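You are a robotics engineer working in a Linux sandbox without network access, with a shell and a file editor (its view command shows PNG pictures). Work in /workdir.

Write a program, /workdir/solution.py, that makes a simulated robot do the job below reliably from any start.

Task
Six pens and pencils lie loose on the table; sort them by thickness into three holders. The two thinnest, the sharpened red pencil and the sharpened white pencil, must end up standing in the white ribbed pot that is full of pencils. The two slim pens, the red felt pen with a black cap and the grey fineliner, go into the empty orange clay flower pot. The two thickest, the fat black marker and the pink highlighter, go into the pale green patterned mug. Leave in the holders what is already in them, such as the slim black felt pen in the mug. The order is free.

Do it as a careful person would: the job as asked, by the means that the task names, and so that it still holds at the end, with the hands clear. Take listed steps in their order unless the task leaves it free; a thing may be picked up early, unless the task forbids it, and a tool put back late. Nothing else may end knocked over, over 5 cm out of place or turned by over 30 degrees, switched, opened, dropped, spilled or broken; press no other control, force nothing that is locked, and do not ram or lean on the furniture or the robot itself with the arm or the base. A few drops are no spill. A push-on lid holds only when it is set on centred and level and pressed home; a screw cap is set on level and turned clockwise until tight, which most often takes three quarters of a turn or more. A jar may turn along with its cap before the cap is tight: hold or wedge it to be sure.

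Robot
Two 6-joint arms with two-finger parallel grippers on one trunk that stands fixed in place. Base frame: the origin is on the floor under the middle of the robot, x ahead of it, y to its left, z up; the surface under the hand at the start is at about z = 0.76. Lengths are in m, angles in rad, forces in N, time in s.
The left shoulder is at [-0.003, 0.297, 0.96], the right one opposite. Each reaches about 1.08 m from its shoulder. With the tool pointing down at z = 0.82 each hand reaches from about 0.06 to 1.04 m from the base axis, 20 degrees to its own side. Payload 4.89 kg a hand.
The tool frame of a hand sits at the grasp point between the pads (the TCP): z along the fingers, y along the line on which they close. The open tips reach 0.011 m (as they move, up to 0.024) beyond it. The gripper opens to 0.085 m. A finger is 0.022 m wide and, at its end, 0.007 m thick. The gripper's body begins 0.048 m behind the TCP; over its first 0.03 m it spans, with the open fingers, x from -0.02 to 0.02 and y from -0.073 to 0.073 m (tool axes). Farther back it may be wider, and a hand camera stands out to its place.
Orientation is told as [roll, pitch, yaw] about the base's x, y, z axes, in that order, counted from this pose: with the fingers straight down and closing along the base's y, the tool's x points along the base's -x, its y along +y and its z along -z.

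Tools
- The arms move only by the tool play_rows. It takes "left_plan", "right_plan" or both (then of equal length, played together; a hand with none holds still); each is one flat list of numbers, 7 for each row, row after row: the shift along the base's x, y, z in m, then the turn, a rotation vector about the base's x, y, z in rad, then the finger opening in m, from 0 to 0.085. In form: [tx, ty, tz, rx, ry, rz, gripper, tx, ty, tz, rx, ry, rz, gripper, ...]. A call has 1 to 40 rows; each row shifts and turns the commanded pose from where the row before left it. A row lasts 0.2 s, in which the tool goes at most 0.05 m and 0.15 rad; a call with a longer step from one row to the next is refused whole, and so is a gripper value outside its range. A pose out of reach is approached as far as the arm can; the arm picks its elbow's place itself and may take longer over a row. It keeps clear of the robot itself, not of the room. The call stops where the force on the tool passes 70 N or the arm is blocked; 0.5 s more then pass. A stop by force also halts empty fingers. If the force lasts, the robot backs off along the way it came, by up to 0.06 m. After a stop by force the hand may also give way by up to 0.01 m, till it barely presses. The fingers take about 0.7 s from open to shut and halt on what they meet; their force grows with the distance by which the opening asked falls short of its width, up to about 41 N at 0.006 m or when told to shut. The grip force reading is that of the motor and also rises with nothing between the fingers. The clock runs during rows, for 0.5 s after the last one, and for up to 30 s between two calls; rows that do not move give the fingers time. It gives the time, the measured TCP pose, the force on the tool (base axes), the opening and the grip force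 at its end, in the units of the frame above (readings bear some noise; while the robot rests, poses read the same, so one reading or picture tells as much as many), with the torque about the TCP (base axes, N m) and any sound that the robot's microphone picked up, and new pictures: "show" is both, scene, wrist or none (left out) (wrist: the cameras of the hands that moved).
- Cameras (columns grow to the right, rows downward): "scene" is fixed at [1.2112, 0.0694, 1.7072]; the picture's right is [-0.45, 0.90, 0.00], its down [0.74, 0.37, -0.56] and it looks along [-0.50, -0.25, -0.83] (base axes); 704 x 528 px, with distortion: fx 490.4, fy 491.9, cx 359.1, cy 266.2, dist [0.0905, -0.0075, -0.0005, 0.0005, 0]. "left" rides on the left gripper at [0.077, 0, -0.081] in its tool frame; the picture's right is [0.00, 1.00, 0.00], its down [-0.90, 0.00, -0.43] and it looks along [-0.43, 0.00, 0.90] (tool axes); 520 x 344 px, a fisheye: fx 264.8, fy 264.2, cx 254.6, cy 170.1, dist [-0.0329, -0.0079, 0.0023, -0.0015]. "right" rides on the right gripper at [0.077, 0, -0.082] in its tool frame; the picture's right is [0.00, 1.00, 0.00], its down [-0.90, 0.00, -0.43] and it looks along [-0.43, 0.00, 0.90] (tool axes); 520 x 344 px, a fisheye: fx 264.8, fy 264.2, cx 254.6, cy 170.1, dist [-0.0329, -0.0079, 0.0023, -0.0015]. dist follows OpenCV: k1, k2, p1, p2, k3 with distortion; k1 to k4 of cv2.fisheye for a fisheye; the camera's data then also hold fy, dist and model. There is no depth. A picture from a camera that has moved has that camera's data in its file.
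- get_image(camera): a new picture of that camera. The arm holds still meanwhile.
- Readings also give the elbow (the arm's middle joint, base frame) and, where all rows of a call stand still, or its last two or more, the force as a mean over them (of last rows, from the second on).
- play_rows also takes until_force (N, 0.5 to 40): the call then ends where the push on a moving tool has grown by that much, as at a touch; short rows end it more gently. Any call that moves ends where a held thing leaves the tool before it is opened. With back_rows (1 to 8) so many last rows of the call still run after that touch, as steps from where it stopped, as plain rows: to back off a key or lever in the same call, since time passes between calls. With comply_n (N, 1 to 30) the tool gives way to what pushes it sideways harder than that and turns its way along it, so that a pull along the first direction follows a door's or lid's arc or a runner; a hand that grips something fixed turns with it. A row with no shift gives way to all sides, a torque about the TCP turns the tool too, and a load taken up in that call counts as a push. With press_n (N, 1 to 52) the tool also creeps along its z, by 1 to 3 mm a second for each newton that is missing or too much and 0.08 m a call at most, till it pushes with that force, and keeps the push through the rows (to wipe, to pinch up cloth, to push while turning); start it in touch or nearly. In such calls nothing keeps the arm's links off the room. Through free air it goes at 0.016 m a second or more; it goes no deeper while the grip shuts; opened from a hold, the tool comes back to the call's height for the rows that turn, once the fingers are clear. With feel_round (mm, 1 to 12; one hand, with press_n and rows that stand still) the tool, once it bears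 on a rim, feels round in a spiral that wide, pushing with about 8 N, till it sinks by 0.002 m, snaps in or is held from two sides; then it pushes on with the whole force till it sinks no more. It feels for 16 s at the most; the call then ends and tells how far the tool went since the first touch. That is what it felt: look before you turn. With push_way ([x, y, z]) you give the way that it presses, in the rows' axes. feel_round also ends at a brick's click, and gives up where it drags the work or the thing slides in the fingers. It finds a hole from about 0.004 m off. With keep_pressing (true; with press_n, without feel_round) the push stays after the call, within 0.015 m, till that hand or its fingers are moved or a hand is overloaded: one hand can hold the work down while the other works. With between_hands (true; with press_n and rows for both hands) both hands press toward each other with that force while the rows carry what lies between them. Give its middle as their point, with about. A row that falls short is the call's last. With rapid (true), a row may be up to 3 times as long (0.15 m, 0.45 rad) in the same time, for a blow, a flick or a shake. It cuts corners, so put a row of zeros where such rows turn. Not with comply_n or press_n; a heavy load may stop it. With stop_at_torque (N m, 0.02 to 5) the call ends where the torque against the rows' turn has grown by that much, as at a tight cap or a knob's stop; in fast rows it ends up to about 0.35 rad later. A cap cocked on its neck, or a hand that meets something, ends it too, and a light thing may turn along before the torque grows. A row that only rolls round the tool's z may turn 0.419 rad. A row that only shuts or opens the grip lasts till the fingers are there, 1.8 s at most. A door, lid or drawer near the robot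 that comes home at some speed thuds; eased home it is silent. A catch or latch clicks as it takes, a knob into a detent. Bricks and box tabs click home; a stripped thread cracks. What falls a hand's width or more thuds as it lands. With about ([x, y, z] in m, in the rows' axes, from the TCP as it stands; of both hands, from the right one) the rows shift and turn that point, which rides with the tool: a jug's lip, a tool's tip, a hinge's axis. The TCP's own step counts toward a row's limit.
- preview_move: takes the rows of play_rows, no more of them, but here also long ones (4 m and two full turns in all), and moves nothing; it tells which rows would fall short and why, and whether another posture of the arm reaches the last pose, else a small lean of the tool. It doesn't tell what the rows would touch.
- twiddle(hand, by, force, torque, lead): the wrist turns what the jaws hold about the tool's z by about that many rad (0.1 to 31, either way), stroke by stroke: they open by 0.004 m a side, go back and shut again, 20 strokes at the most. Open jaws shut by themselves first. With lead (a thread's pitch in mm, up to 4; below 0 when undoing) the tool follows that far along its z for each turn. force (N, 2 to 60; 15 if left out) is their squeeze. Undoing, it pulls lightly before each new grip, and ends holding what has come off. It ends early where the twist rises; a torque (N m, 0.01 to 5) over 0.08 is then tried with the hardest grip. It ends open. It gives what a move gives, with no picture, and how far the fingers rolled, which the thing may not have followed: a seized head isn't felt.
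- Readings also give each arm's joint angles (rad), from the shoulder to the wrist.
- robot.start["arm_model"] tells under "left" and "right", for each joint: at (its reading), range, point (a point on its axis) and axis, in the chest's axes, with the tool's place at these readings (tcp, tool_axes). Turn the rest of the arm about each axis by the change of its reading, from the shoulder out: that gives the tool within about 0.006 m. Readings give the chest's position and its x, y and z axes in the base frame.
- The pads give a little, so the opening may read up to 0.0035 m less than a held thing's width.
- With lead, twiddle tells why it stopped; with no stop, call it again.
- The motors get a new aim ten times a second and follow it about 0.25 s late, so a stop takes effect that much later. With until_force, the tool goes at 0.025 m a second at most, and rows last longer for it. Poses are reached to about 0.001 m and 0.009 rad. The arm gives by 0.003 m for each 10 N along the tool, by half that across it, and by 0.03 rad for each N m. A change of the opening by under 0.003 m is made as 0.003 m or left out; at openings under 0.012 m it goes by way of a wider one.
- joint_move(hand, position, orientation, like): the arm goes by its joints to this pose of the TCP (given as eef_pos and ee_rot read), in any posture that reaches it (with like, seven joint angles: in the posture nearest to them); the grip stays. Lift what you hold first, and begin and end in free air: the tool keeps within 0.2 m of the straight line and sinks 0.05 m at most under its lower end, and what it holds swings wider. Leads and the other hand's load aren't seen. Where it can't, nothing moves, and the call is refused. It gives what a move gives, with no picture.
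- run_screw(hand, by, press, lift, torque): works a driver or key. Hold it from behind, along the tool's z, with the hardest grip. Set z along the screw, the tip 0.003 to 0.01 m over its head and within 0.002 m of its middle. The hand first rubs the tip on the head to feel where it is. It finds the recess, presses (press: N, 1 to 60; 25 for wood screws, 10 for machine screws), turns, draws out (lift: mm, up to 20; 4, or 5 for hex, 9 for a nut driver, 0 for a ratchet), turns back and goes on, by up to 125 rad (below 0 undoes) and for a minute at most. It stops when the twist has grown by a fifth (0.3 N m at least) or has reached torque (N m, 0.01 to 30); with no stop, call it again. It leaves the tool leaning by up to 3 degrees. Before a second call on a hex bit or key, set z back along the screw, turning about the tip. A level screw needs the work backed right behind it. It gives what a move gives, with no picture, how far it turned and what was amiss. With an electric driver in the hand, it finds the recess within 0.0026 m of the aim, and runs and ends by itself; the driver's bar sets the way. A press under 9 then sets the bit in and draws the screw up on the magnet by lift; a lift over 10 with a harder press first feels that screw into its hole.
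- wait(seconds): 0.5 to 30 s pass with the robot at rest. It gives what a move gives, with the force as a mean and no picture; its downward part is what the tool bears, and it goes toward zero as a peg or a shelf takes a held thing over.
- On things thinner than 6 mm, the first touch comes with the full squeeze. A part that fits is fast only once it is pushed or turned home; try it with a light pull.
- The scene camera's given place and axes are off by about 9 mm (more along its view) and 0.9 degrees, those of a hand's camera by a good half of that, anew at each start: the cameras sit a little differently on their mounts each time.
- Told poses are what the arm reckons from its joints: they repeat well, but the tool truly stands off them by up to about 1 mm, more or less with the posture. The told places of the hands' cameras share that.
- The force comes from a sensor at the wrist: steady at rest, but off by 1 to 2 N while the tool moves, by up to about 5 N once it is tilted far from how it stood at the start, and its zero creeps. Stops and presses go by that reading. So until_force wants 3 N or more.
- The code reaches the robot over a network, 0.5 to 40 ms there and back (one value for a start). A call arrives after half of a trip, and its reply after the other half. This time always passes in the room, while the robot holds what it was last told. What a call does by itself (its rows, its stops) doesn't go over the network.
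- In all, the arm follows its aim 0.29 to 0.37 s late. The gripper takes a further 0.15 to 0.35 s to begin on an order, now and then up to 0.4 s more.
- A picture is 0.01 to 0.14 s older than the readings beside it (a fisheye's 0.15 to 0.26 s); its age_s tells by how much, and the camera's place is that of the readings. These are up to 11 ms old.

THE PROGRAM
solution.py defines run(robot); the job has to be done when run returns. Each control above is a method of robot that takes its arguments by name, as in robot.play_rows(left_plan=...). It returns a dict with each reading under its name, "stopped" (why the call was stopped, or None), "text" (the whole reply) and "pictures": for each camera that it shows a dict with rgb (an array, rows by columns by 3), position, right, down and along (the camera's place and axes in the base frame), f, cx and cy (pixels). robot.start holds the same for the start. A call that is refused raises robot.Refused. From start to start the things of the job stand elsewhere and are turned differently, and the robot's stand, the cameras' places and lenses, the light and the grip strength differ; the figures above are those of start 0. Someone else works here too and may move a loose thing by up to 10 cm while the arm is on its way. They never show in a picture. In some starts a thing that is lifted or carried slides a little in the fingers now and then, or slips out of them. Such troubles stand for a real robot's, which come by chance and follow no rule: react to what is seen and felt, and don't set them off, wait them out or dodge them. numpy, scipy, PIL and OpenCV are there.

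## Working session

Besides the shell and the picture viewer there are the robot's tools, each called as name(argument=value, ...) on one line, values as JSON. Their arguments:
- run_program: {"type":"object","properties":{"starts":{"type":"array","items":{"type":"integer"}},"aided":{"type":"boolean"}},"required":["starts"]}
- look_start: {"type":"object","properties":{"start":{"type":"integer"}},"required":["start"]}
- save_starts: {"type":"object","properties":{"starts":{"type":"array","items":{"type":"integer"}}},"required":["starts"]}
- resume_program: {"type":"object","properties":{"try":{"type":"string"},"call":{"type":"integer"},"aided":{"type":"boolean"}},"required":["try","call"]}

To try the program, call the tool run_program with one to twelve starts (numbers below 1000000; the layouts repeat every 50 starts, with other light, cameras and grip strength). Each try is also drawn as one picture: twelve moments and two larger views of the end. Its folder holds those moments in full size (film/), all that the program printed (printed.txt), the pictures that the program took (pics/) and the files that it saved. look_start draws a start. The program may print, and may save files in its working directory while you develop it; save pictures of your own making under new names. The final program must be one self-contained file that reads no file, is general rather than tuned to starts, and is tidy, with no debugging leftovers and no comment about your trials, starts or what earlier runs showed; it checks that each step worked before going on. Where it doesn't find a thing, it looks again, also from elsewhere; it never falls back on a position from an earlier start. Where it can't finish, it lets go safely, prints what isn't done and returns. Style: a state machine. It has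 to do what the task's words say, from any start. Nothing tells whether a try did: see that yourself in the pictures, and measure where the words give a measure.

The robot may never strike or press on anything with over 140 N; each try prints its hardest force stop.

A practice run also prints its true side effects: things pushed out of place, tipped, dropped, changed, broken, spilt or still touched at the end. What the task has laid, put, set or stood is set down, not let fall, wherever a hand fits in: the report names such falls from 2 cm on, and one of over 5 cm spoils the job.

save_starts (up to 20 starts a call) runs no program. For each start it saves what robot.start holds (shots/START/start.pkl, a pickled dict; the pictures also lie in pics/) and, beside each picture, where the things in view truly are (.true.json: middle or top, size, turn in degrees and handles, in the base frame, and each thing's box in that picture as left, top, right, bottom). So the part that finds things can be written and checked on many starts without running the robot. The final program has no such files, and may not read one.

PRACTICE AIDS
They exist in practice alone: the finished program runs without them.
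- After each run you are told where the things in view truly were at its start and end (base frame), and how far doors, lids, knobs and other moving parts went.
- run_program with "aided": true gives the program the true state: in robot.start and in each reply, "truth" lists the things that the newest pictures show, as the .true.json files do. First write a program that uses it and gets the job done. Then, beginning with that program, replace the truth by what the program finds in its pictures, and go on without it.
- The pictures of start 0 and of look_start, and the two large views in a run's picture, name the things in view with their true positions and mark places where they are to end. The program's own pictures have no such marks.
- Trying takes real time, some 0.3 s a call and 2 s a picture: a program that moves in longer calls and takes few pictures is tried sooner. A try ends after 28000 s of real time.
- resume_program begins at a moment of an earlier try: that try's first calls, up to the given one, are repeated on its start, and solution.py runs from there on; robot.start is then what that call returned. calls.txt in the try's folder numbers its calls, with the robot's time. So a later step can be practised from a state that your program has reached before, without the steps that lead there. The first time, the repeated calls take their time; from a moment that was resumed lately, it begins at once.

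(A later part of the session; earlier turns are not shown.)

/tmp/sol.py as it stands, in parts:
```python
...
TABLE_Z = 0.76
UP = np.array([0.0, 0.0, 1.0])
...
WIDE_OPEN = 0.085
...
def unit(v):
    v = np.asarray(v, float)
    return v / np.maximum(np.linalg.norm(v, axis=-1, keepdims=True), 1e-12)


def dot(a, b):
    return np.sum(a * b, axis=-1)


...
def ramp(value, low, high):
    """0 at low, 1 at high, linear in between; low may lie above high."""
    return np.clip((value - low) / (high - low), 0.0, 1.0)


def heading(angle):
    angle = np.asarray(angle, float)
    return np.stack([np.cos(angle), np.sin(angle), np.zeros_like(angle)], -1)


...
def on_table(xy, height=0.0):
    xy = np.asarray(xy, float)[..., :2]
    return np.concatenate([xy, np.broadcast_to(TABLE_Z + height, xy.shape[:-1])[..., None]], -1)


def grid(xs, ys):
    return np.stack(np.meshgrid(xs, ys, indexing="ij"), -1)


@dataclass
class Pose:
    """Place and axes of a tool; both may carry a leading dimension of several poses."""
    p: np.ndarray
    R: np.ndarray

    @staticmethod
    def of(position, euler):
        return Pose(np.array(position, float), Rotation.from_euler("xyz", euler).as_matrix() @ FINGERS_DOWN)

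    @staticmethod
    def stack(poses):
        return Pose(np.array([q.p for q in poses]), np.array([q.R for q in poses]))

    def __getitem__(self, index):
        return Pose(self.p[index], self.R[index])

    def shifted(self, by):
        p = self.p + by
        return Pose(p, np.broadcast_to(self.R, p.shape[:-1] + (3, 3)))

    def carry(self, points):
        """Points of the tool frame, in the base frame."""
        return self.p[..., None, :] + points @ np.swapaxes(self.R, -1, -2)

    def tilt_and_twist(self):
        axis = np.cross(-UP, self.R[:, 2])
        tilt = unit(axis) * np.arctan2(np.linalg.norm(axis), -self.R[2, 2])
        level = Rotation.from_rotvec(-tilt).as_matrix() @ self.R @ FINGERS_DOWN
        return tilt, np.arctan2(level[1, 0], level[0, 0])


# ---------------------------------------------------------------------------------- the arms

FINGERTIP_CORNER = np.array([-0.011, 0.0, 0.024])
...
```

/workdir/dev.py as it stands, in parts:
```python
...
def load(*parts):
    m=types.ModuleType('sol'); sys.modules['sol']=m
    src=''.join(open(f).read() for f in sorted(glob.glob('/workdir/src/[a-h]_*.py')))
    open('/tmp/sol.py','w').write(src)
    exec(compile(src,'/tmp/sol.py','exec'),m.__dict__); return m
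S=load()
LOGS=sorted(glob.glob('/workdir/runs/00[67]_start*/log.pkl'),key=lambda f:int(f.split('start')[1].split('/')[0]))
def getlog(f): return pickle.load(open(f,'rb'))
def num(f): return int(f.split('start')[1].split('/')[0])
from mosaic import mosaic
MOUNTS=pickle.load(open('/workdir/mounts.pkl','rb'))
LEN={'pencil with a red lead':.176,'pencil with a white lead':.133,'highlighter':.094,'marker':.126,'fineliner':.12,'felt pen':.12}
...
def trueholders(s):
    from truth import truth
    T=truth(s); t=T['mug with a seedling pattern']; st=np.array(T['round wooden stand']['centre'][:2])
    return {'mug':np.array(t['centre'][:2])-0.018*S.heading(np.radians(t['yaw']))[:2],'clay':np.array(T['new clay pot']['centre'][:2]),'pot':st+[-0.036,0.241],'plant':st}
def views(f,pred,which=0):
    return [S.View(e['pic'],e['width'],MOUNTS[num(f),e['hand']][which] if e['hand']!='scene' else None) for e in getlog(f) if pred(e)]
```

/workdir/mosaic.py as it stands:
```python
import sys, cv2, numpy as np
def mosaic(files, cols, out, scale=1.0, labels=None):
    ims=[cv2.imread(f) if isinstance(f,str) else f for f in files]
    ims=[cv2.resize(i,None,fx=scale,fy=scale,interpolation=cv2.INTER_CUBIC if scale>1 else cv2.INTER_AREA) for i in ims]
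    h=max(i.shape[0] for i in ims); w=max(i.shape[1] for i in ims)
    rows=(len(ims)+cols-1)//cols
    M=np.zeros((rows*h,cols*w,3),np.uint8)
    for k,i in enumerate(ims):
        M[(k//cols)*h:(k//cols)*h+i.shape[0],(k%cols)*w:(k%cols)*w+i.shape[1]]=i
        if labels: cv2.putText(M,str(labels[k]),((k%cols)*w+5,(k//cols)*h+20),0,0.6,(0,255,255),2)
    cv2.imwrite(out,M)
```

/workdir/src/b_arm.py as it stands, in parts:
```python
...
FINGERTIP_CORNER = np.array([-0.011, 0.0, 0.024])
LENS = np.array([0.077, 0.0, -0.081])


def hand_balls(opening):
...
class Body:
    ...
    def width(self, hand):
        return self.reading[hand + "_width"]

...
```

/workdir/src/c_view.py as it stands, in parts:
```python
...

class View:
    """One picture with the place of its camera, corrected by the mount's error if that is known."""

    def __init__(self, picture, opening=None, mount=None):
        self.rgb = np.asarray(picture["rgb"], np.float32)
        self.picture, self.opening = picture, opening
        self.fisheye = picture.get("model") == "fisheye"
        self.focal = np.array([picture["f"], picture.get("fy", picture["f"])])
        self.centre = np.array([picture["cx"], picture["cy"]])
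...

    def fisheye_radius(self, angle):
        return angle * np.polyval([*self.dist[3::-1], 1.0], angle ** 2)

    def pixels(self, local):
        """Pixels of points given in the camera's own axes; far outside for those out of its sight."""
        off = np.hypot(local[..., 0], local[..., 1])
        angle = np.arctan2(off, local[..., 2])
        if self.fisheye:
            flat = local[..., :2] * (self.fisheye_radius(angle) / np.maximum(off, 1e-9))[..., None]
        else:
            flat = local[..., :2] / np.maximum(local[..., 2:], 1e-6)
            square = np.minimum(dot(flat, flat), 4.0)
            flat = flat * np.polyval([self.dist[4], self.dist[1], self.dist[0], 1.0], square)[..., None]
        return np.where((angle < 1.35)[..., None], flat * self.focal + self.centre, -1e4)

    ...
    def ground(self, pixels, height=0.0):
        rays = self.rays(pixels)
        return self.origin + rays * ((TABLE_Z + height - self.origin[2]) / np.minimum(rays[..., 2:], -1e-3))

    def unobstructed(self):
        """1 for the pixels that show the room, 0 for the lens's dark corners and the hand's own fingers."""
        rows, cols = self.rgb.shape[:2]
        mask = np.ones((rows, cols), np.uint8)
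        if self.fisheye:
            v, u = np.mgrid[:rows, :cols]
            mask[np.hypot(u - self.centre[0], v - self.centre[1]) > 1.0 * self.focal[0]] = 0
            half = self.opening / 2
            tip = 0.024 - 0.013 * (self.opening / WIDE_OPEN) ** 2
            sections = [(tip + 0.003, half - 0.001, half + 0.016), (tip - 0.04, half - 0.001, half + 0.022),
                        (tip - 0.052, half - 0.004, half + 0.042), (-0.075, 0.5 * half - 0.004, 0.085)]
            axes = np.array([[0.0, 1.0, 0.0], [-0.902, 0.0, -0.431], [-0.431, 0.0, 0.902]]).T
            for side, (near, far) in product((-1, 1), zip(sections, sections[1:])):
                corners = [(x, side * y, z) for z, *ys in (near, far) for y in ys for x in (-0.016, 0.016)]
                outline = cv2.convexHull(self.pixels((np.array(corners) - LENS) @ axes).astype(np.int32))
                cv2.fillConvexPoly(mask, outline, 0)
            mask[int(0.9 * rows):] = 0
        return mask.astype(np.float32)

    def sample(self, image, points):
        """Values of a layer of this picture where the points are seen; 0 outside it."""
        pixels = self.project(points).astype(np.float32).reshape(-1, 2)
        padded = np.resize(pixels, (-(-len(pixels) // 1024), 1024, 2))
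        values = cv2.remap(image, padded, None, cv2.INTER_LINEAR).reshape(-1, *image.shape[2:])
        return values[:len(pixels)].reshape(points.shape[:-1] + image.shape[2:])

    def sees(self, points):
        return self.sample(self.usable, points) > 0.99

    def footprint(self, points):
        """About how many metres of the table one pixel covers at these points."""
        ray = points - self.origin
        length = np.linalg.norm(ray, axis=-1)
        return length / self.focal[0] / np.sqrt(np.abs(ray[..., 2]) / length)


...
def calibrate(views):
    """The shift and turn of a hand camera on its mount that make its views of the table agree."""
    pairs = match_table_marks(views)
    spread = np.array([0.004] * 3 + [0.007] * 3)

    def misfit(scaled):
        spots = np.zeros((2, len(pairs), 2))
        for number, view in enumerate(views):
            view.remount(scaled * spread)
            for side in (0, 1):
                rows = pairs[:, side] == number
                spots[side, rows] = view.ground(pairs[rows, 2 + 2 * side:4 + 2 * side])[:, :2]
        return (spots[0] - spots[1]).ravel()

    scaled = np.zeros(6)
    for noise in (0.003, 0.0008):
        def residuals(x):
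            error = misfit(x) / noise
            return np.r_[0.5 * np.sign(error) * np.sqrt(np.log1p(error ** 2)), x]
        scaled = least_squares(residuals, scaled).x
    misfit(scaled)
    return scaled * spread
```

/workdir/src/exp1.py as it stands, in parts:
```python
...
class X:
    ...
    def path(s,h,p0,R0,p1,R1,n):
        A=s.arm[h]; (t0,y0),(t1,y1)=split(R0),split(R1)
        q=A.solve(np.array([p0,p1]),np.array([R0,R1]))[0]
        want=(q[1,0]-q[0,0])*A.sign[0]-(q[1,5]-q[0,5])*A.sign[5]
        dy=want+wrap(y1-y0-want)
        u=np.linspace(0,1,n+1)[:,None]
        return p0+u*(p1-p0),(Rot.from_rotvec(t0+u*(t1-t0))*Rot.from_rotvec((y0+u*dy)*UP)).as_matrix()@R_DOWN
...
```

View /workdir/v/a.png

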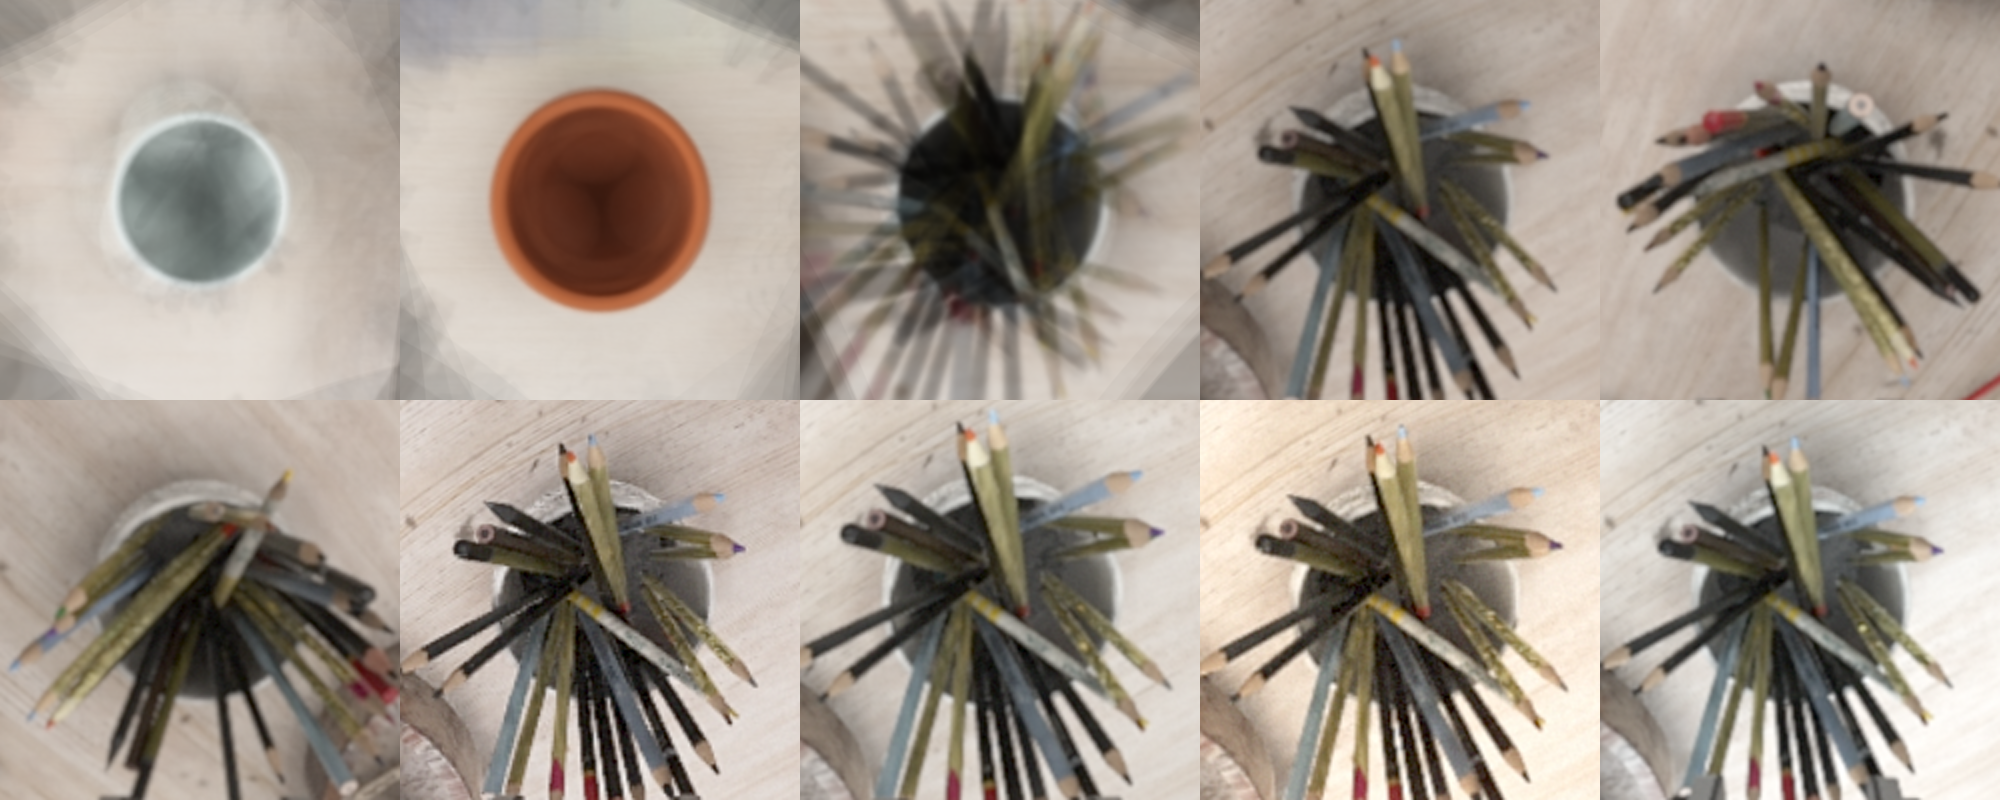

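```bash
cd /workdir; python3 - <<'E'
s=open('src/c_view.py').read()
a=s.index('class View:'); b=s.index('    def fisheye_radius')
s=s[:a]+'''@dataclass
class Camera:
    """What is learnt about a hand camera: its error on the mount, and the table's tint in it."""
    mount: np.ndarray = field(default_factory=lambda: np.zeros(6))
    tint: np.ndarray = field(default_factory=lambda: np.zeros(2))


class View:
    """One picture of a hand camera, with the geometry to look things up in it."""

    def __init__(self, picture, opening, camera, load=()):
        self.rgb = np.asarray(picture["rgb"], np.float32)
        self.picture, self.opening, self.load = picture, opening, load
        self.focal = np.array([picture["f"], picture["fy"]])
        self.centre = np.array([picture["cx"], picture["cy"]])
        self.dist = np.asarray(picture["dist"], float)
        self.remount(camera.mount)
        self.usable = self.unobstructed(camera.mount)
        red, green, blue = np.moveaxis(np.log(cv2.GaussianBlur(self.rgb, (0, 0), 0.6) + 8), 2, 0)
        rows, cols = self.usable.shape
        spots = self.ground(grid(np.arange(0, cols, 4), np.arange(0, rows, 4)).swapaxes(0, 1))
        table = (self.usable[::4, ::4] > 0) & (np.abs(spots[..., :2] - [0.7, 0.0]) < [0.5, 0.8]).all(-1)
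        level = np.percentile(green[::4, ::4][table] if table.sum() > 200 else green, 65)
        self.table_pixels = self.rgb[::4, ::4][table & (np.abs(green[::4, ::4] - level) < 0.25)]
        # Log brightness, red over green and blue over green, each counted from the table's.
        self.shades = np.stack([green - level, red - green - camera.tint[0], blue - green - camera.tint[1]],
                               -1).astype(np.float32)

    def remount(self, mount):
        told = np.stack([self.picture[axis] for axis in ("right", "down", "along")], 1)
        self.origin = np.asarray(self.picture["position"]) + told @ mount[:3]
        self.axes = told @ Rotation.from_rotvec(mount[3:]).as_matrix()

'''+s[b:]
a=s.index('        if self.fisheye:\n            flat'); b=s.index('        return np.where((angle < 1.35)')
s=s[:a]+'        flat = local[..., :2] * (self.fisheye_radius(angle) / np.maximum(off, 1e-9))[..., None]\n'+s[b:]
a=s.index('    def unobstructed'); b=s.index('    def sample')
s=s[:a]+'''    def unobstructed(self, mount):
        """1 for pixels that show the room; 0 for the lens's dark corners, the fingers and their load."""
        rows, cols = self.rgb.shape[:2]
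        v, u = np.mgrid[:rows, :cols]
        mask = ((np.hypot(u - self.centre[0], v - self.centre[1]) < self.focal[0]) & (v < 0.9 * rows))
        mask = mask.astype(np.uint8)
        half = self.opening / 2
        tip = 0.024 - 0.013 * (self.opening / WIDE_OPEN) ** 2
        sections = [(tip + 0.002, half - 0.001, half + 0.016), (tip - 0.04, half - 0.001, half + 0.022),
                    (tip - 0.052, half - 0.004, half + 0.042), (-0.075, 0.5 * half - 0.004, 0.085)]
        solids = [[(x, side * y, z) for z, *ys in pair for y in ys for x in (-0.015, 0.015)]
                  for side, pair in product((-1, 1), zip(sections, sections[1:]))]
        solids += [[ball[:3] + (ball[3] + 0.003) * step for step in np.r_[np.eye(3), -np.eye(3)]]
                   for ball in self.load]
        turn = Rotation.from_rotvec(mount[3:]).as_matrix()
        for corners in solids:
            outline = self.pixels(((np.array(corners) - LENS) @ LENS_AXES - mount[:3]) @ turn)
            cv2.fillConvexPoly(mask, cv2.convexHull(outline[outline[:, 0] > -1e3].astype(np.int32)), 0)
        return mask.astype(np.float32)

'''+s[b:]
s=s.replace('''    def sees(self, points):
        return self.sample(self.usable, points) > 0.99
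''','''    def sees(self, points, columns=()):
        """Which points are in the picture and not hidden by one of the upright cylinders."""
        seen = self.sample(self.usable, points) > 0.99
        ray = self.origin - points
        for x, y, radius, top in columns:
            to_axis = np.array([x, y]) - points[..., :2]
            share = dot(to_axis, ray[..., :2]) / np.maximum(dot(ray[..., :2], ray[..., :2]), 1e-9)
            share = np.clip(share, 0.0, np.clip((top - points[..., 2]) / ray[..., 2], 0.0, 1.0))
            seen &= np.linalg.norm(to_axis - share[..., None] * ray[..., :2], axis=-1) > radius
        return seen
''')
s=s.replace('''    """The shift and turn of a hand camera on its mount that make its views of the table agree."""''','''    """Finds the shift and turn of a camera on its mount that make its views of the table agree."""''')
s=s.replace('''    misfit(scaled)
    return scaled * spread
''','''    table = np.concatenate([view.table_pixels for view in views])
    table = np.log(table[table.max(1) <= max(250, np.percentile(table.max(1), 5))] + 8)
    return Camera(scaled * spread, np.median(table[:, ::2] - table[:, 1:2], axis=0))
''')
open('src/c_view.py','w').write(s)
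s=open('src/b_arm.py').read()
s=s.replace('''LENS = np.array([0.077, 0.0, -0.081])
''','''LENS = np.array([0.077, 0.0, -0.081])
LENS_AXES = np.array([[0.0, 1.0, 0.0], [-0.902, 0.0, -0.431], [-0.431, 0.0, 0.902]]).T
''')
open('src/b_arm.py','w').write(s)
E
cat > src/d_things.py <<'E'
# ---------------------------------------------------------------------------------- the things

def colour(name, shades):
    """How far, from 0 to 1, table-relative shades look like a named colour."""
    light, red, blue = np.moveaxis(shades, -1, 0)
    neutral = ramp(np.abs(red + 0.06), 0.35, 0.18) * ramp(np.abs(blue - 0.08), 0.22, 0.1)
    purple = blue / np.maximum(red, 0.1)
    if name == "pink":
        return ramp(red, 0.3, 0.6) * ramp(purple, 0.35, 0.5)
    if name == "red":
        return ramp(red, 0.3, 0.6) * ramp(purple, 0.45, 0.3) * ramp(purple, -0.2, -0.02)
    if name == "black":
        return ramp(light, -0.65, -1.05) * neutral
    if name == "grey":
        return ramp(light, -0.25, -0.5) * ramp(light, -1.5, -1.15) * neutral
    if name == "white":
        return ramp(light, -0.4, -0.2) * ramp(blue - red, -0.04, 0.05) * ramp(blue - red, 0.45, 0.3)
    if name == "yellow":
        return ramp(blue, -0.12, -0.35) * ramp(light, -0.55, -0.3) * ramp(red, 0.45, 0.3)
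    if name == "clay":
        return ramp(red, 0.3, 0.5) * ramp(blue, -0.05, -0.2)
    if name == "pale green":
        return ramp(red, -0.08, -0.14) * ramp(blue, -0.02, 0.03) * ramp(blue, 0.35, 0.2) * ramp(light, -1.4, -1.0)
    if name == "leaf green":
        return ramp(red, -0.12, -0.22) * ramp(red, -0.9, -0.6) * ramp(blue, -0.1, -0.25) * ramp(light, -0.3, -0.6)
    if name == "pencils":
        olive = ramp(blue, -0.1, -0.25) * ramp(red, 0.15, 0.05) * ramp(light, -0.4, -0.7)
        return ramp(light, -0.5, -0.9) * ramp(red, 0.25, 0.1) * ramp(cv2.blur(olive, (35, 35)), 0.01, 0.06)
    raise KeyError(name)


@dataclass(frozen=True)
class Stand:
    """An upright thing. Its profile is (height, radius) where it shows its colour."""
    name: str
    colour: str
    profile: tuple
    outline: tuple          # (radius, height) of cylinders that hold it and what sticks out of it
    rim: float = 0.0        # height of the opening
    inner: float = 0.0      # radii of the opening, of the rim's outside and of the flat floor
    outer: float = 0.0
    floor: float = 0.0

    def columns(self, xy):
        return [(xy[0], xy[1], radius, TABLE_Z + height) for radius, height in self.outline]


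FLOOR_HEIGHT = 0.007
PLANT = Stand("potted plant", "leaf green", ((0.15, 0.05), (0.18, 0.055)), ((0.11, 0.27), (0.125, 0.06)))
PENCIL_POT = Stand("white ribbed pot", "pencils", ((0.07, 0.048), (0.085, 0.05)), ((0.056, 0.08), (0.095, 0.175)),
                   rim=0.079, inner=0.051, outer=0.055, floor=0.033)
CLAY_POT = Stand("clay pot", "clay", ((0.015, 0.034), (0.055, 0.044), (0.095, 0.055)), ((0.056, 0.1), (0.06, 0.125)),
                 rim=0.099, inner=0.047, outer=0.0555, floor=0.025)
MUG = Stand("mug", "pale green", ((0.02, 0.042), (0.06, 0.044), (0.095, 0.044)), ((0.046, 0.098), (0.075, 0.125)),
            rim=0.098, inner=0.040, outer=0.045, floor=0.030)
HOLDERS = (PENCIL_POT, CLAY_POT, MUG)


@dataclass(frozen=True)
class Pen:
    """A pen's axis points to the end that is best held: the barrel's end, or a pencil's point."""
    name: str
    length: float
    radius: float
    bands: tuple            # (from, to, colour), measured from the middle
    tails: tuple            # how far from the end to pinch: at the axis's far end, at its near end
    holder: Stand


PENS = (
    Pen("white pencil", 0.133, 0.0035, ((-0.066, -0.055, "yellow"), (-0.052, 0.050, "white")), (0.024, 0.016),
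        PENCIL_POT),
    Pen("red pencil", 0.176, 0.0035, ((-0.068, 0.071, "red"),), (0.032, 0.03), PENCIL_POT),
    Pen("pink highlighter", 0.095, 0.0077, ((-0.047, 0.047, "pink"),), (0.016, 0.016), MUG),
    Pen("black marker", 0.127, 0.0072, ((-0.063, 0.063, "black"),), (0.02, 0.02), MUG),
    Pen("grey fineliner", 0.120, 0.0042, ((-0.060, 0.060, "grey"),), (0.018, 0.018), CLAY_POT),
    Pen("red felt pen", 0.121, 0.0045, ((-0.060, -0.027, "black"), (-0.024, 0.060, "red")), (0.018, 0.018),
        CLAY_POT),
)


@dataclass
class Lying:
    """A pen on the table: its middle, the azimuth of its axis, and how well it matched (0 to 1)."""
    xy: np.ndarray
    azimuth: float
    score: float


# ---------------------------------------------------------------------------------- finding things

def stand_scores(stand, views, places):
    """For each place: how well the stand's colour fills its silhouette there and stops at its edge."""
    total, weight = np.zeros(len(places)), np.full(len(places), 1.0)
    for view in views:
        paint = cv2.blur(colour(stand.colour, view.shades).astype(np.float32), (3, 3))
        away = unit(on_table(places) * [1, 1, 0] - view.origin * [1, 1, 0])
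        across = np.cross(UP, away)
        (low, foot), (high, top) = stand.profile[0], stand.profile[-1]
        inside = [on_table(places, h) + k * r * across for h, r in stand.profile for k in (-0.7, 0.0, 0.7)]
        inside += [on_table(places, high) + k * top * away for k in (-0.7, 0.7)]
        outside = [on_table(places, h) + k * r * across for h, r in stand.profile for k in (-1.5, 1.5)]
        outside += [on_table(places, high) + 1.6 * top * away, on_table(places, low) - 1.8 * foot * away]
        inside, outside = np.array(inside), np.array(outside)
        share = view.sees(inside).all(0) * np.minimum(1.0, (0.002 / view.footprint(inside[0])) ** 2)
        total += share * (view.sample(paint, inside).mean(0) - view.sample(paint, outside).mean(0))
        weight += share
    return total / weight


def guess_stand(stand, views, taken, near=None, within=0.16):
    """Likely places of a stand, best first, as (score, place); on the whole table or near a point."""
    places = grid(np.arange(0.3, 1.2, 0.01), np.arange(-0.8, 0.8, 0.01)).reshape(-1, 2)
    if near is not None:
        places = places[np.linalg.norm(places - near, axis=1) < within]
    for other, xy in taken.items():
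        if other is not stand:
            places = places[np.linalg.norm(places - xy, axis=1) > other.outline[0][0] + 0.035]
    scores = stand_scores(stand, views, places)
    guesses = []
    while len(guesses) < 3 and len(scores) and scores.max() > 0.02:
        best = places[scores.argmax()]
        guesses.append((scores.max(), best))
        scores = np.where(np.linalg.norm(places - best, axis=1) < 0.07, 0.0, scores)
    return guesses


def rim_scores(holder, views, places):
    """For each place: the share of the holder's rim that shows there as an edge of the right kind."""
    spokes = heading(np.linspace(0, 2 * np.pi, 72, endpoint=False))
    middle = on_table(places, holder.rim)[:, None]
    total, count = 0.0, 20.0
    for view in views:
        def ring(radius):
            return view.sample(view.shades, middle + radius * spokes)
        step = max(0.002, 1.5 * view.footprint(middle[0, 0]))
        if holder is CLAY_POT:
            fall = ring(holder.outer - step) - ring(holder.outer + step)
            rise = ring(holder.inner + step) - ring(holder.inner - step)
            edge = (ramp(fall[..., 1], 0.0, 0.5) + ramp(rise[..., 0], 0.0, 0.4)) / 2
        else:
            rise = ring(holder.inner + step) - ring(holder.inner - step)
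            edge = np.sqrt(ramp(rise[..., 0], 0.02, 0.4 if holder is MUG else 0.9))
        seen = view.sees(middle + holder.outer * spokes)
        total, count = total + (edge * seen).sum(1), count + seen.sum(1)
    return total / count


def fit_rim(holder, views, near, within=0.03):
    """The middle of the holder's rim close to a point, and how much of the rim is seen there."""
    for span, step in ((within, 0.002), (0.002, 0.0005)):
        offsets = np.arange(-span, span + step / 2, step)
        places = near + grid(offsets, offsets).reshape(-1, 2)
        scores = rim_scores(holder, views, places)
        near = places[scores.argmax()]
    return near, scores.max()


def band_evidence(view, pen, name, middles, across):
    """How far the points lie on a stripe of this colour and of the pen's width."""
    blur = view.footprint(middles.reshape(-1, 3)[0])
    flank = pen.radius + 0.0015 + 1.2 * blur
    core = max(pen.radius - 0.0015 - blur, 0.0005)
    left, right, beyond_left, beyond_right = (view.sample(view.shades, middles + k * across)
                                              for k in (core, -core, flank, -flank))
    if name == "yellow":
        rise = np.minimum(beyond_left[..., 2] - left[..., 2], beyond_right[..., 2] - right[..., 2]) / 0.2
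    else:
        way = {"white": [4.5, 0.0, 4.5], "grey": [-2.5, 0.0, 0.0]}.get(name, [-1.6, 0.0, 0.0])
        rise = np.minimum((left - beyond_left) @ way, (right - beyond_right) @ way)
    return np.clip(rise, 0, 1) * colour(name, (left + right) / 2)


def pen_scores(pen, views, columns, xy, azimuth):
    """For each guess at a lying pen: how well its bands show, without running on past their ends."""
    along = heading(azimuth)
    across = np.cross(UP, along)[:, None]

    def shown(stations, name):
        points = on_table(xy, pen.radius)[:, None] + stations[:, None] * along[:, None]
        total, weight, seen = 0.0, 1e-9, False
        for view in views:
            visible = view.sees(points, columns)
            share = visible * view.footprint(points) ** -4 * 1e-12
            total, weight = total + share * band_evidence(view, pen, name, points, across), weight + share
            seen = seen | visible
        return np.where(seen, total / weight, 0.25).mean(1)

    score = np.prod([shown(np.arange(a + 0.001, b, 0.003), name) for a, b, name in pen.bands], 0)
    score = score ** (1 / len(pen.bands))
    for end, way, name in ((pen.bands[0][0], -1, pen.bands[0][2]), (pen.bands[-1][1], 1, pen.bands[-1][2])):
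        score = score * (1 - 0.5 * shown(end + way * np.arange(0.003, 0.016, 0.003), name))
    return score


def pen_guesses(pen, views, columns, low, high, cell=0.002):
    """Rough places of a pen within a box on the table, from a map of its colours."""
    points = on_table(grid(np.arange(low[0], high[0], cell), np.arange(low[1], high[1], cell)), pen.radius)
    names = {name for _, _, name in pen.bands}
    maps, weight = {name: 0.0 for name in names}, 1e-9
    for view in views:
        share = view.sees(points, columns) * view.footprint(points) ** -4 * 1e-12
        shades = view.sample(view.shades, points)
        for name in names:
            paint = colour(name, shades)
            if name == "white":
                bright = shades[..., 0] + shades[..., 2]
                paint = paint * ramp(bright - cv2.GaussianBlur(bright, (0, 0), 0.006 / cell), 0.0, 0.1)
            maps[name] = maps[name] + share * paint
        weight = weight + share
    for name in names:
        paint = (maps[name] / weight).astype(np.float32)
        size = 2 * int((pen.radius + 0.004) / cell) + 3
        maps[name] = cv2.morphologyEx(paint, cv2.MORPH_TOPHAT, np.ones((size, size), np.uint8))
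    start, end, name = pen.bands[0] if pen.bands[0][2] == "yellow" else pen.bands[-1]
    smooth = cv2.GaussianBlur(maps[name], (0, 0), 0.002 / cell)
    seeds = np.argwhere((smooth == cv2.dilate(smooth, np.ones((7, 7), np.uint8))) & (smooth > 0.12))
    seeds = seeds[np.argsort(-smooth[tuple(seeds.T)])[:150]]
    azimuths, stations = np.radians(np.arange(0, 360, 2.0)), np.arange(-pen.length, pen.length, cell)
    guesses = []
    for seed in seeds:
        spots = (seed + heading(azimuths)[:, None, :2] * stations[:, None] / cell).astype(np.float32)
        shifts = np.arange(start, end, cell)
        fit = 1.0
        for a, b, band in pen.bands:
            sums = np.cumsum(cv2.remap(maps[band], spots[..., 1], spots[..., 0], cv2.INTER_LINEAR), 1)
            first, last = (np.clip(np.searchsorted(stations, e - shifts), 0, len(stations) - 1) for e in (a, b))
            fit = fit * (sums[:, last] - sums[:, first]) / (last - first)
        i, k = np.unravel_index(fit.argmax(), fit.shape)
        guesses.append(Lying(points[tuple(seed)][:2] - shifts[k] * heading(azimuths[i])[:2], azimuths[i], fit[i, k]))
    distinct = []
    for guess in sorted(guesses, key=lambda g: -g.score):
        if guess.score > 0.02 and all(np.linalg.norm(guess.xy - g.xy) > 0.03 for g in distinct):
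            distinct.append(guess)
    return distinct[:4]


def fit_pen(pen, views, columns, guess):
    """Refines a guess at a lying pen by a shrinking search on the sharpest views of it."""
    place = on_table(guess.xy)
    ends = place + np.array([[-0.4], [0.0], [0.4]]) * pen.length * heading(guess.azimuth)
    views = sorted((v for v in views if v.sees(ends, columns).any()), key=lambda v: v.footprint(place))[:3]
    if not views:
        return Lying(guess.xy, guess.azimuth, 0.0)
    moves = np.array(list(product(range(-2, 3), repeat=3)), float)
    for scale in (1.0, 0.5, 0.25):
        along = heading(guess.azimuth)[:2]
        xy = guess.xy + scale * (0.004 * moves[:, :1] * along + 0.0012 * moves[:, 1:2] * [-along[1], along[0]])
        azimuth = guess.azimuth + scale * 0.02 * moves[:, 2]
        scores = pen_scores(pen, views, columns, xy, azimuth)
        best = scores > scores.max() - 0.01
        guess = Lying(xy[best].mean(0), azimuth[best].mean(), scores.max())
    return guess


def find_pen(pen, views, columns, near=None, within=0.2):
    """Matches of a lying pen, best first; on the whole table or near a point."""
    low, high = ([0.15, -0.8], [1.2, 0.8]) if near is None else (near - within, near + within)
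    fits = [fit_pen(pen, views, columns, guess) for guess in pen_guesses(pen, views, columns, low, high)]
    return sorted(fits, key=lambda fit: -fit.score)


E
python3 - <<'E'
s=open('/workdir/dev.py').read()
s=s.replace("MOUNTS=pickle.load(open('/workdir/mounts.pkl','rb'))","import os\nMOUNTS=pickle.load(open('/workdir/cams.pkl','rb')) if os.path.exists('/workdir/cams.pkl') else {}")
s=s[:s.index('def views(')]+'''def views(f,pred):
    return [S.View(e['pic'],e['width'],S.Camera(*MOUNTS[num(f),e['hand']])) for e in getlog(f) if e['hand']!='scene' and pred(e)]
PEN={'pencil with a red lead':1,'pencil with a white lead':0,'highlighter':2,'marker':3,'fineliner':4,'felt pen':5}
'''
open('/workdir/dev.py','w').write(s)
E
cat > t_cal.py <<'E'
from dev import *
out={}
for f in LOGS:
    L=getlog(f)
    for h in ['left','right']:
        c=S.calibrate([S.View(e['pic'],e['width'],S.Camera()) for e in L if e['hand']==h and e['tag'] in('start','survey')])
        out[num(f),h]=(c.mount,c.tint)
pickle.dump(out,open('cams.pkl','wb'))
E
cat > t_stand.py <<'E'
from dev import *
for f in LOGS:
    V=views(f,lambda e:e['tag'] in('start','survey')); H=trueholders(num(f)); taken={}
    print(num(f))
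    for st,k in [(S.PLANT,'plant'),(S.CLAY_POT,'clay'),(S.PENCIL_POT,'pot'),(S.MUG,'mug')]:
        t=time.time(); g=S.guess_stand(st,V,taken); taken[st]=g[0][1]; t=time.time()-t
        r=''
        if st.rim:
            xy,sc=S.fit_rim(st,V,g[0][1]); r='survey rim %s %.2f'%(np.round((xy-H[k])*1000),sc)
            C=views(f,lambda e:e['tag']==k)
            for vs in [[c] for c in C]+[C]:
                xy,sc=S.fit_rim(st,vs,g[0][1]); r+=' | %s %.2f'%(np.round((xy-H[k])*1000),sc)
            r+=' wrong %.2f'%max(S.fit_rim(st,C,H[k]+d,0.02)[1] for d in [[.06,0],[-.06,0],[0,.06],[0,-.06]])
        print('  ',k,'%.1fs'%t,np.round((g[0][1]-H[k])*1000),[round(float(x[0]),2) for x in g],r)
E
python3 t_cal.py; python3 t_stand.py
```

```text
2
   plant 0.4s [25. 13.] [0.35, 0.14, 0.1] 
   clay 0.4s [-4. -1.] [0.66, 0.22, 0.13] survey rim [ 3. -0.] 0.61 | [ 2. -1.] 0.67 | [ 3. -2.] 0.66 | [ 3. -1.] 0.68 | [ 3. -1.] 0.77 wrong 0.11
   pot 0.3s [1. 2.] [0.65, 0.22, 0.14] survey rim [ 5. -0.] 0.60 | [ 5. -2.] 0.53 | [1. 1.] 0.52 | [-0. -2.] 0.52 | [ 3. -2.] 0.52 wrong 0.28
   mug 0.4s [14. -1.] [0.41, 0.1, 0.09] survey rim [ 5. -1.] 0.83 | [ 3. -1.] 0.73 | [-2. -2.] 0.72 | [ 0. -3.] 0.75 | [ 1. -2.] 0.77 wrong 0.25
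3
   plant 0.3s [25. 13.] [0.38, 0.17, 0.12] 
   clay 0.4s [-2. -9.] [0.66, 0.23, 0.12] survey rim [ 0. -1.] 0.66 | [-1. -1.] 0.66 | [-1. -1.] 0.69 | [ 0. -2.] 0.73 | [-1. -1.] 0.79 wrong 0.11
   pot 0.3s [1. 2.] [0.61, 0.17, 0.16] survey rim [3. 1.] 0.66 | [ 4. -0.] 0.48 | [0. 0.] 0.48 | [ 1. -3.] 0.50 | [ 3. -1.] 0.50 wrong 0.30
   mug 0.4s [-8. -2.] [0.22, 0.14, 0.05] survey rim [ 3. -1.] 0.79 | [-0. -0.] 0.67 | [-2.  3.] 0.64 | [-1.  1.] 0.73 | [-1.  1.] 0.78 wrong 0.19
4
   plant 0.3s [25. 23.] [0.31, 0.12, 0.09] 
   clay 0.4s [-7.  7.] [0.65, 0.23, 0.2] survey rim [-0.  2.] 0.65 | [-1.  2.] 0.62 | [1. 1.] 0.70 | [0. 2.] 0.65 | [0. 1.] 0.75 wrong 0.11
   pot 0.3s [-9. -8.] [0.66, 0.19, 0.12] survey rim [1. 1.] 0.65 | [2. 1.] 0.49 | [ 0. -1.] 0.49 | [-1.  0.] 0.51 | [0. 0.] 0.57 wrong 0.30
   mug 0.4s [ 9. -4.] [0.3, 0.08, 0.06] survey rim [1. 0.] 0.71 | [1. 1.] 0.56 | [1. 2.] 0.42 | [0. 2.] 0.34 | [1. 2.] 0.51 wrong 0.16
7
   plant 0.3s [ -5. -17.] [0.3, 0.17, 0.1] 
   clay 0.4s [ 4. -1.] [0.61, 0.23, 0.11] survey rim [ 1. -0.] 0.63 | [1. 2.] 0.65 | [1. 0.] 0.65 | [1. 2.] 0.65 | [1. 1.] 0.74 wrong 0.10
   pot 0.3s [-9.  2.] [0.67, 0.24, 0.18] survey rim [2. 3.] 0.64 | [3. 2.] 0.50 | [-2. -1.] 0.48 | [ 1. -1.] 0.48 | [1. 0.] 0.49 wrong 0.30
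   mug 0.3s [ 7. -0.] [0.45, 0.06, 0.05] survey rim [ 0. -0.] 0.79 | [ 1. -1.] 0.61 | [1. 1.] 0.60 | [0. 2.] 0.73 | [1. 1.] 0.74 wrong 0.21
11
   plant 0.2s [15. 13.] [0.17, 0.07, 0.06] 
   clay 0.4s [0. 9.] [0.64, 0.15, 0.07] survey rim [1. 2.] 0.66 | [0. 1.] 0.66 | [0. 1.] 0.62 | [1. 1.] 0.70 | [0. 1.] 0.77 wrong 0.11
   pot 0.3s [-9.  2.] [0.66, 0.31, 0.12] survey rim [5. 4.] 0.63 | [8. 2.] 0.45 | [-2.  3.] 0.45 | [-4. -1.] 0.49 | [-3. -0.] 0.41 wrong 0.27
   mug 0.4s [85. 47.] [0.19, 0.16, 0.15] survey rim [64. 68.] 0.15 | [57. 47.] 0.11 | [54. 51.] 0.20 | [55. 38.] 0.16 | [53. 67.] 0.15 wrong 0.25
19
   plant 0.3s [-25.  -7.] [0.25, 0.17, 0.07] 
   clay 0.3s [-4.  6.] [0.6, 0.22, 0.15] survey rim [-0. -2.] 0.64 | [-1. -1.] 0.65 | [ 1. -1.] 0.68 | [ 0. -0.] 0.70 | [ 0. -1.] 0.77 wrong 0.10
   pot 0.3s [1. 2.] [0.6, 0.23, 0.14] survey rim [-0.  1.] 0.63 | [1. 3.] 0.53 | [ 1. -5.] 0.48 | [ 2. -3.] 0.52 | [ 2. -3.] 0.48 wrong 0.28
   mug 0.4s [ 8. -7.] [0.4, 0.04, 0.03] survey rim [-1. -2.] 0.77 | [ 0. -2.] 0.62 | [ 1. -2.] 0.62 | [-1. -1.] 0.68 | [ 0. -2.] 0.74 wrong 0.21
26
   plant 0.3s [ -5. -17.] [0.36, 0.22, 0.14] 
   clay 0.4s [-7. -4.] [0.74, 0.24, 0.2] survey rim [-1. -2.] 0.69 | [-2. -1.] 0.66 | [-1. -1.] 0.66 | [-2. -0.] 0.70 | [-2. -0.] 0.78 wrong 0.09
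   pot 0.3s [-9.  2.] [0.63, 0.21, 0.2] survey rim [ 1. -0.] 0.65 | [-0. -0.] 0.49 | [-2. -2.] 0.48 | [ 0. -1.] 0.49 | [-0. -1.] 0.56 wrong 0.30
   mug 0.4s [-2.  5.] [0.21, 0.13, 0.05] survey rim [ 0. -2.] 0.77 | [-2. -3.] 0.67 | [-2. -1.] 0.70 | [-2. -3.] 0.76 wrong 0.21
29
   plant 0.3s [  5. -17.] [0.28, 0.14, 0.09] 
   clay 0.4s [-12.   0.] [0.67, 0.24, 0.19] survey rim [ 1. -2.] 0.64 | [ 1. -3.] 0.66 | [-1. -2.] 0.63 | [-0. -2.] 0.69 | [ 0. -2.] 0.75 wrong 0.11
   pot 0.3s [1. 2.] [0.69, 0.17, 0.14] survey rim [ 3. -0.] 0.69 | [ 2. -1.] 0.51 | [ 1. -1.] 0.49 | [ 0. -2.] 0.51 | [ 1. -1.] 0.56 wrong 0.31
   mug 0.3s [7. 2.] [0.28, 0.1, 0.08] survey rim [ 2. -1.] 0.86 | [ 2. -3.] 0.59 | [-1. -3.] 0.57 | [-0. -3.] 0.70 | [ 0. -3.] 0.71 wrong 0.22
33
   plant 0.3s [25. 23.] [0.35, 0.12, 0.1] 
   clay 0.4s [-4.  6.] [0.7, 0.22, 0.15] survey rim [-2.  0.] 0.64 | [ 0. -1.] 0.66 | [ 0. -1.] 0.68 | [ 2. -0.] 0.69 | [ 1. -1.] 0.77 wrong 0.11
   pot 0.2s [-9.  2.] [0.59, 0.24, 0.15] survey rim [2. 2.] 0.59 | [1. 0.] 0.52 | [-0. -1.] 0.45 | [ 1. -2.] 0.51 | [ 1. -0.] 0.54 wrong 0.29
   mug 0.3s [14.  5.] [0.4, 0.06, 0.04] survey rim [-1.  1.] 0.84 | [-1.  1.] 0.69 | [ 1. -1.] 0.66 | [ 3. -0.] 0.69 | [ 1. -0.] 0.76 wrong 0.21
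37
   plant 0.3s [-25.  -7.] [0.25, 0.19, 0.07] 
   clay 0.4s [-3. -1.] [0.61, 0.26, 0.14] survey rim [ 2. -0.] 0.64 | [ 1. -1.] 0.67 | [ 0. -2.] 0.66 | [ 0. -2.] 0.68 | [ 1. -1.] 0.77 wrong 0.10
   pot 0.3s [1. 2.] [0.64, 0.26, 0.15] survey rim [2. 0.] 0.67 | [ 1. -0.] 0.51 | [ 3. -1.] 0.46 | [1. 0.] 0.52 | [ 1. -0.] 0.57 wrong 0.28
   mug 0.4s [ 8. -5.] [0.28, 0.12, 0.06] survey rim [ 4. -0.] 0.68 | [ 2. -2.] 0.65 | [ 0. -3.] 0.48 | [ 0. -2.] 0.72 | [ 2. -2.] 0.70 wrong 0.16
```

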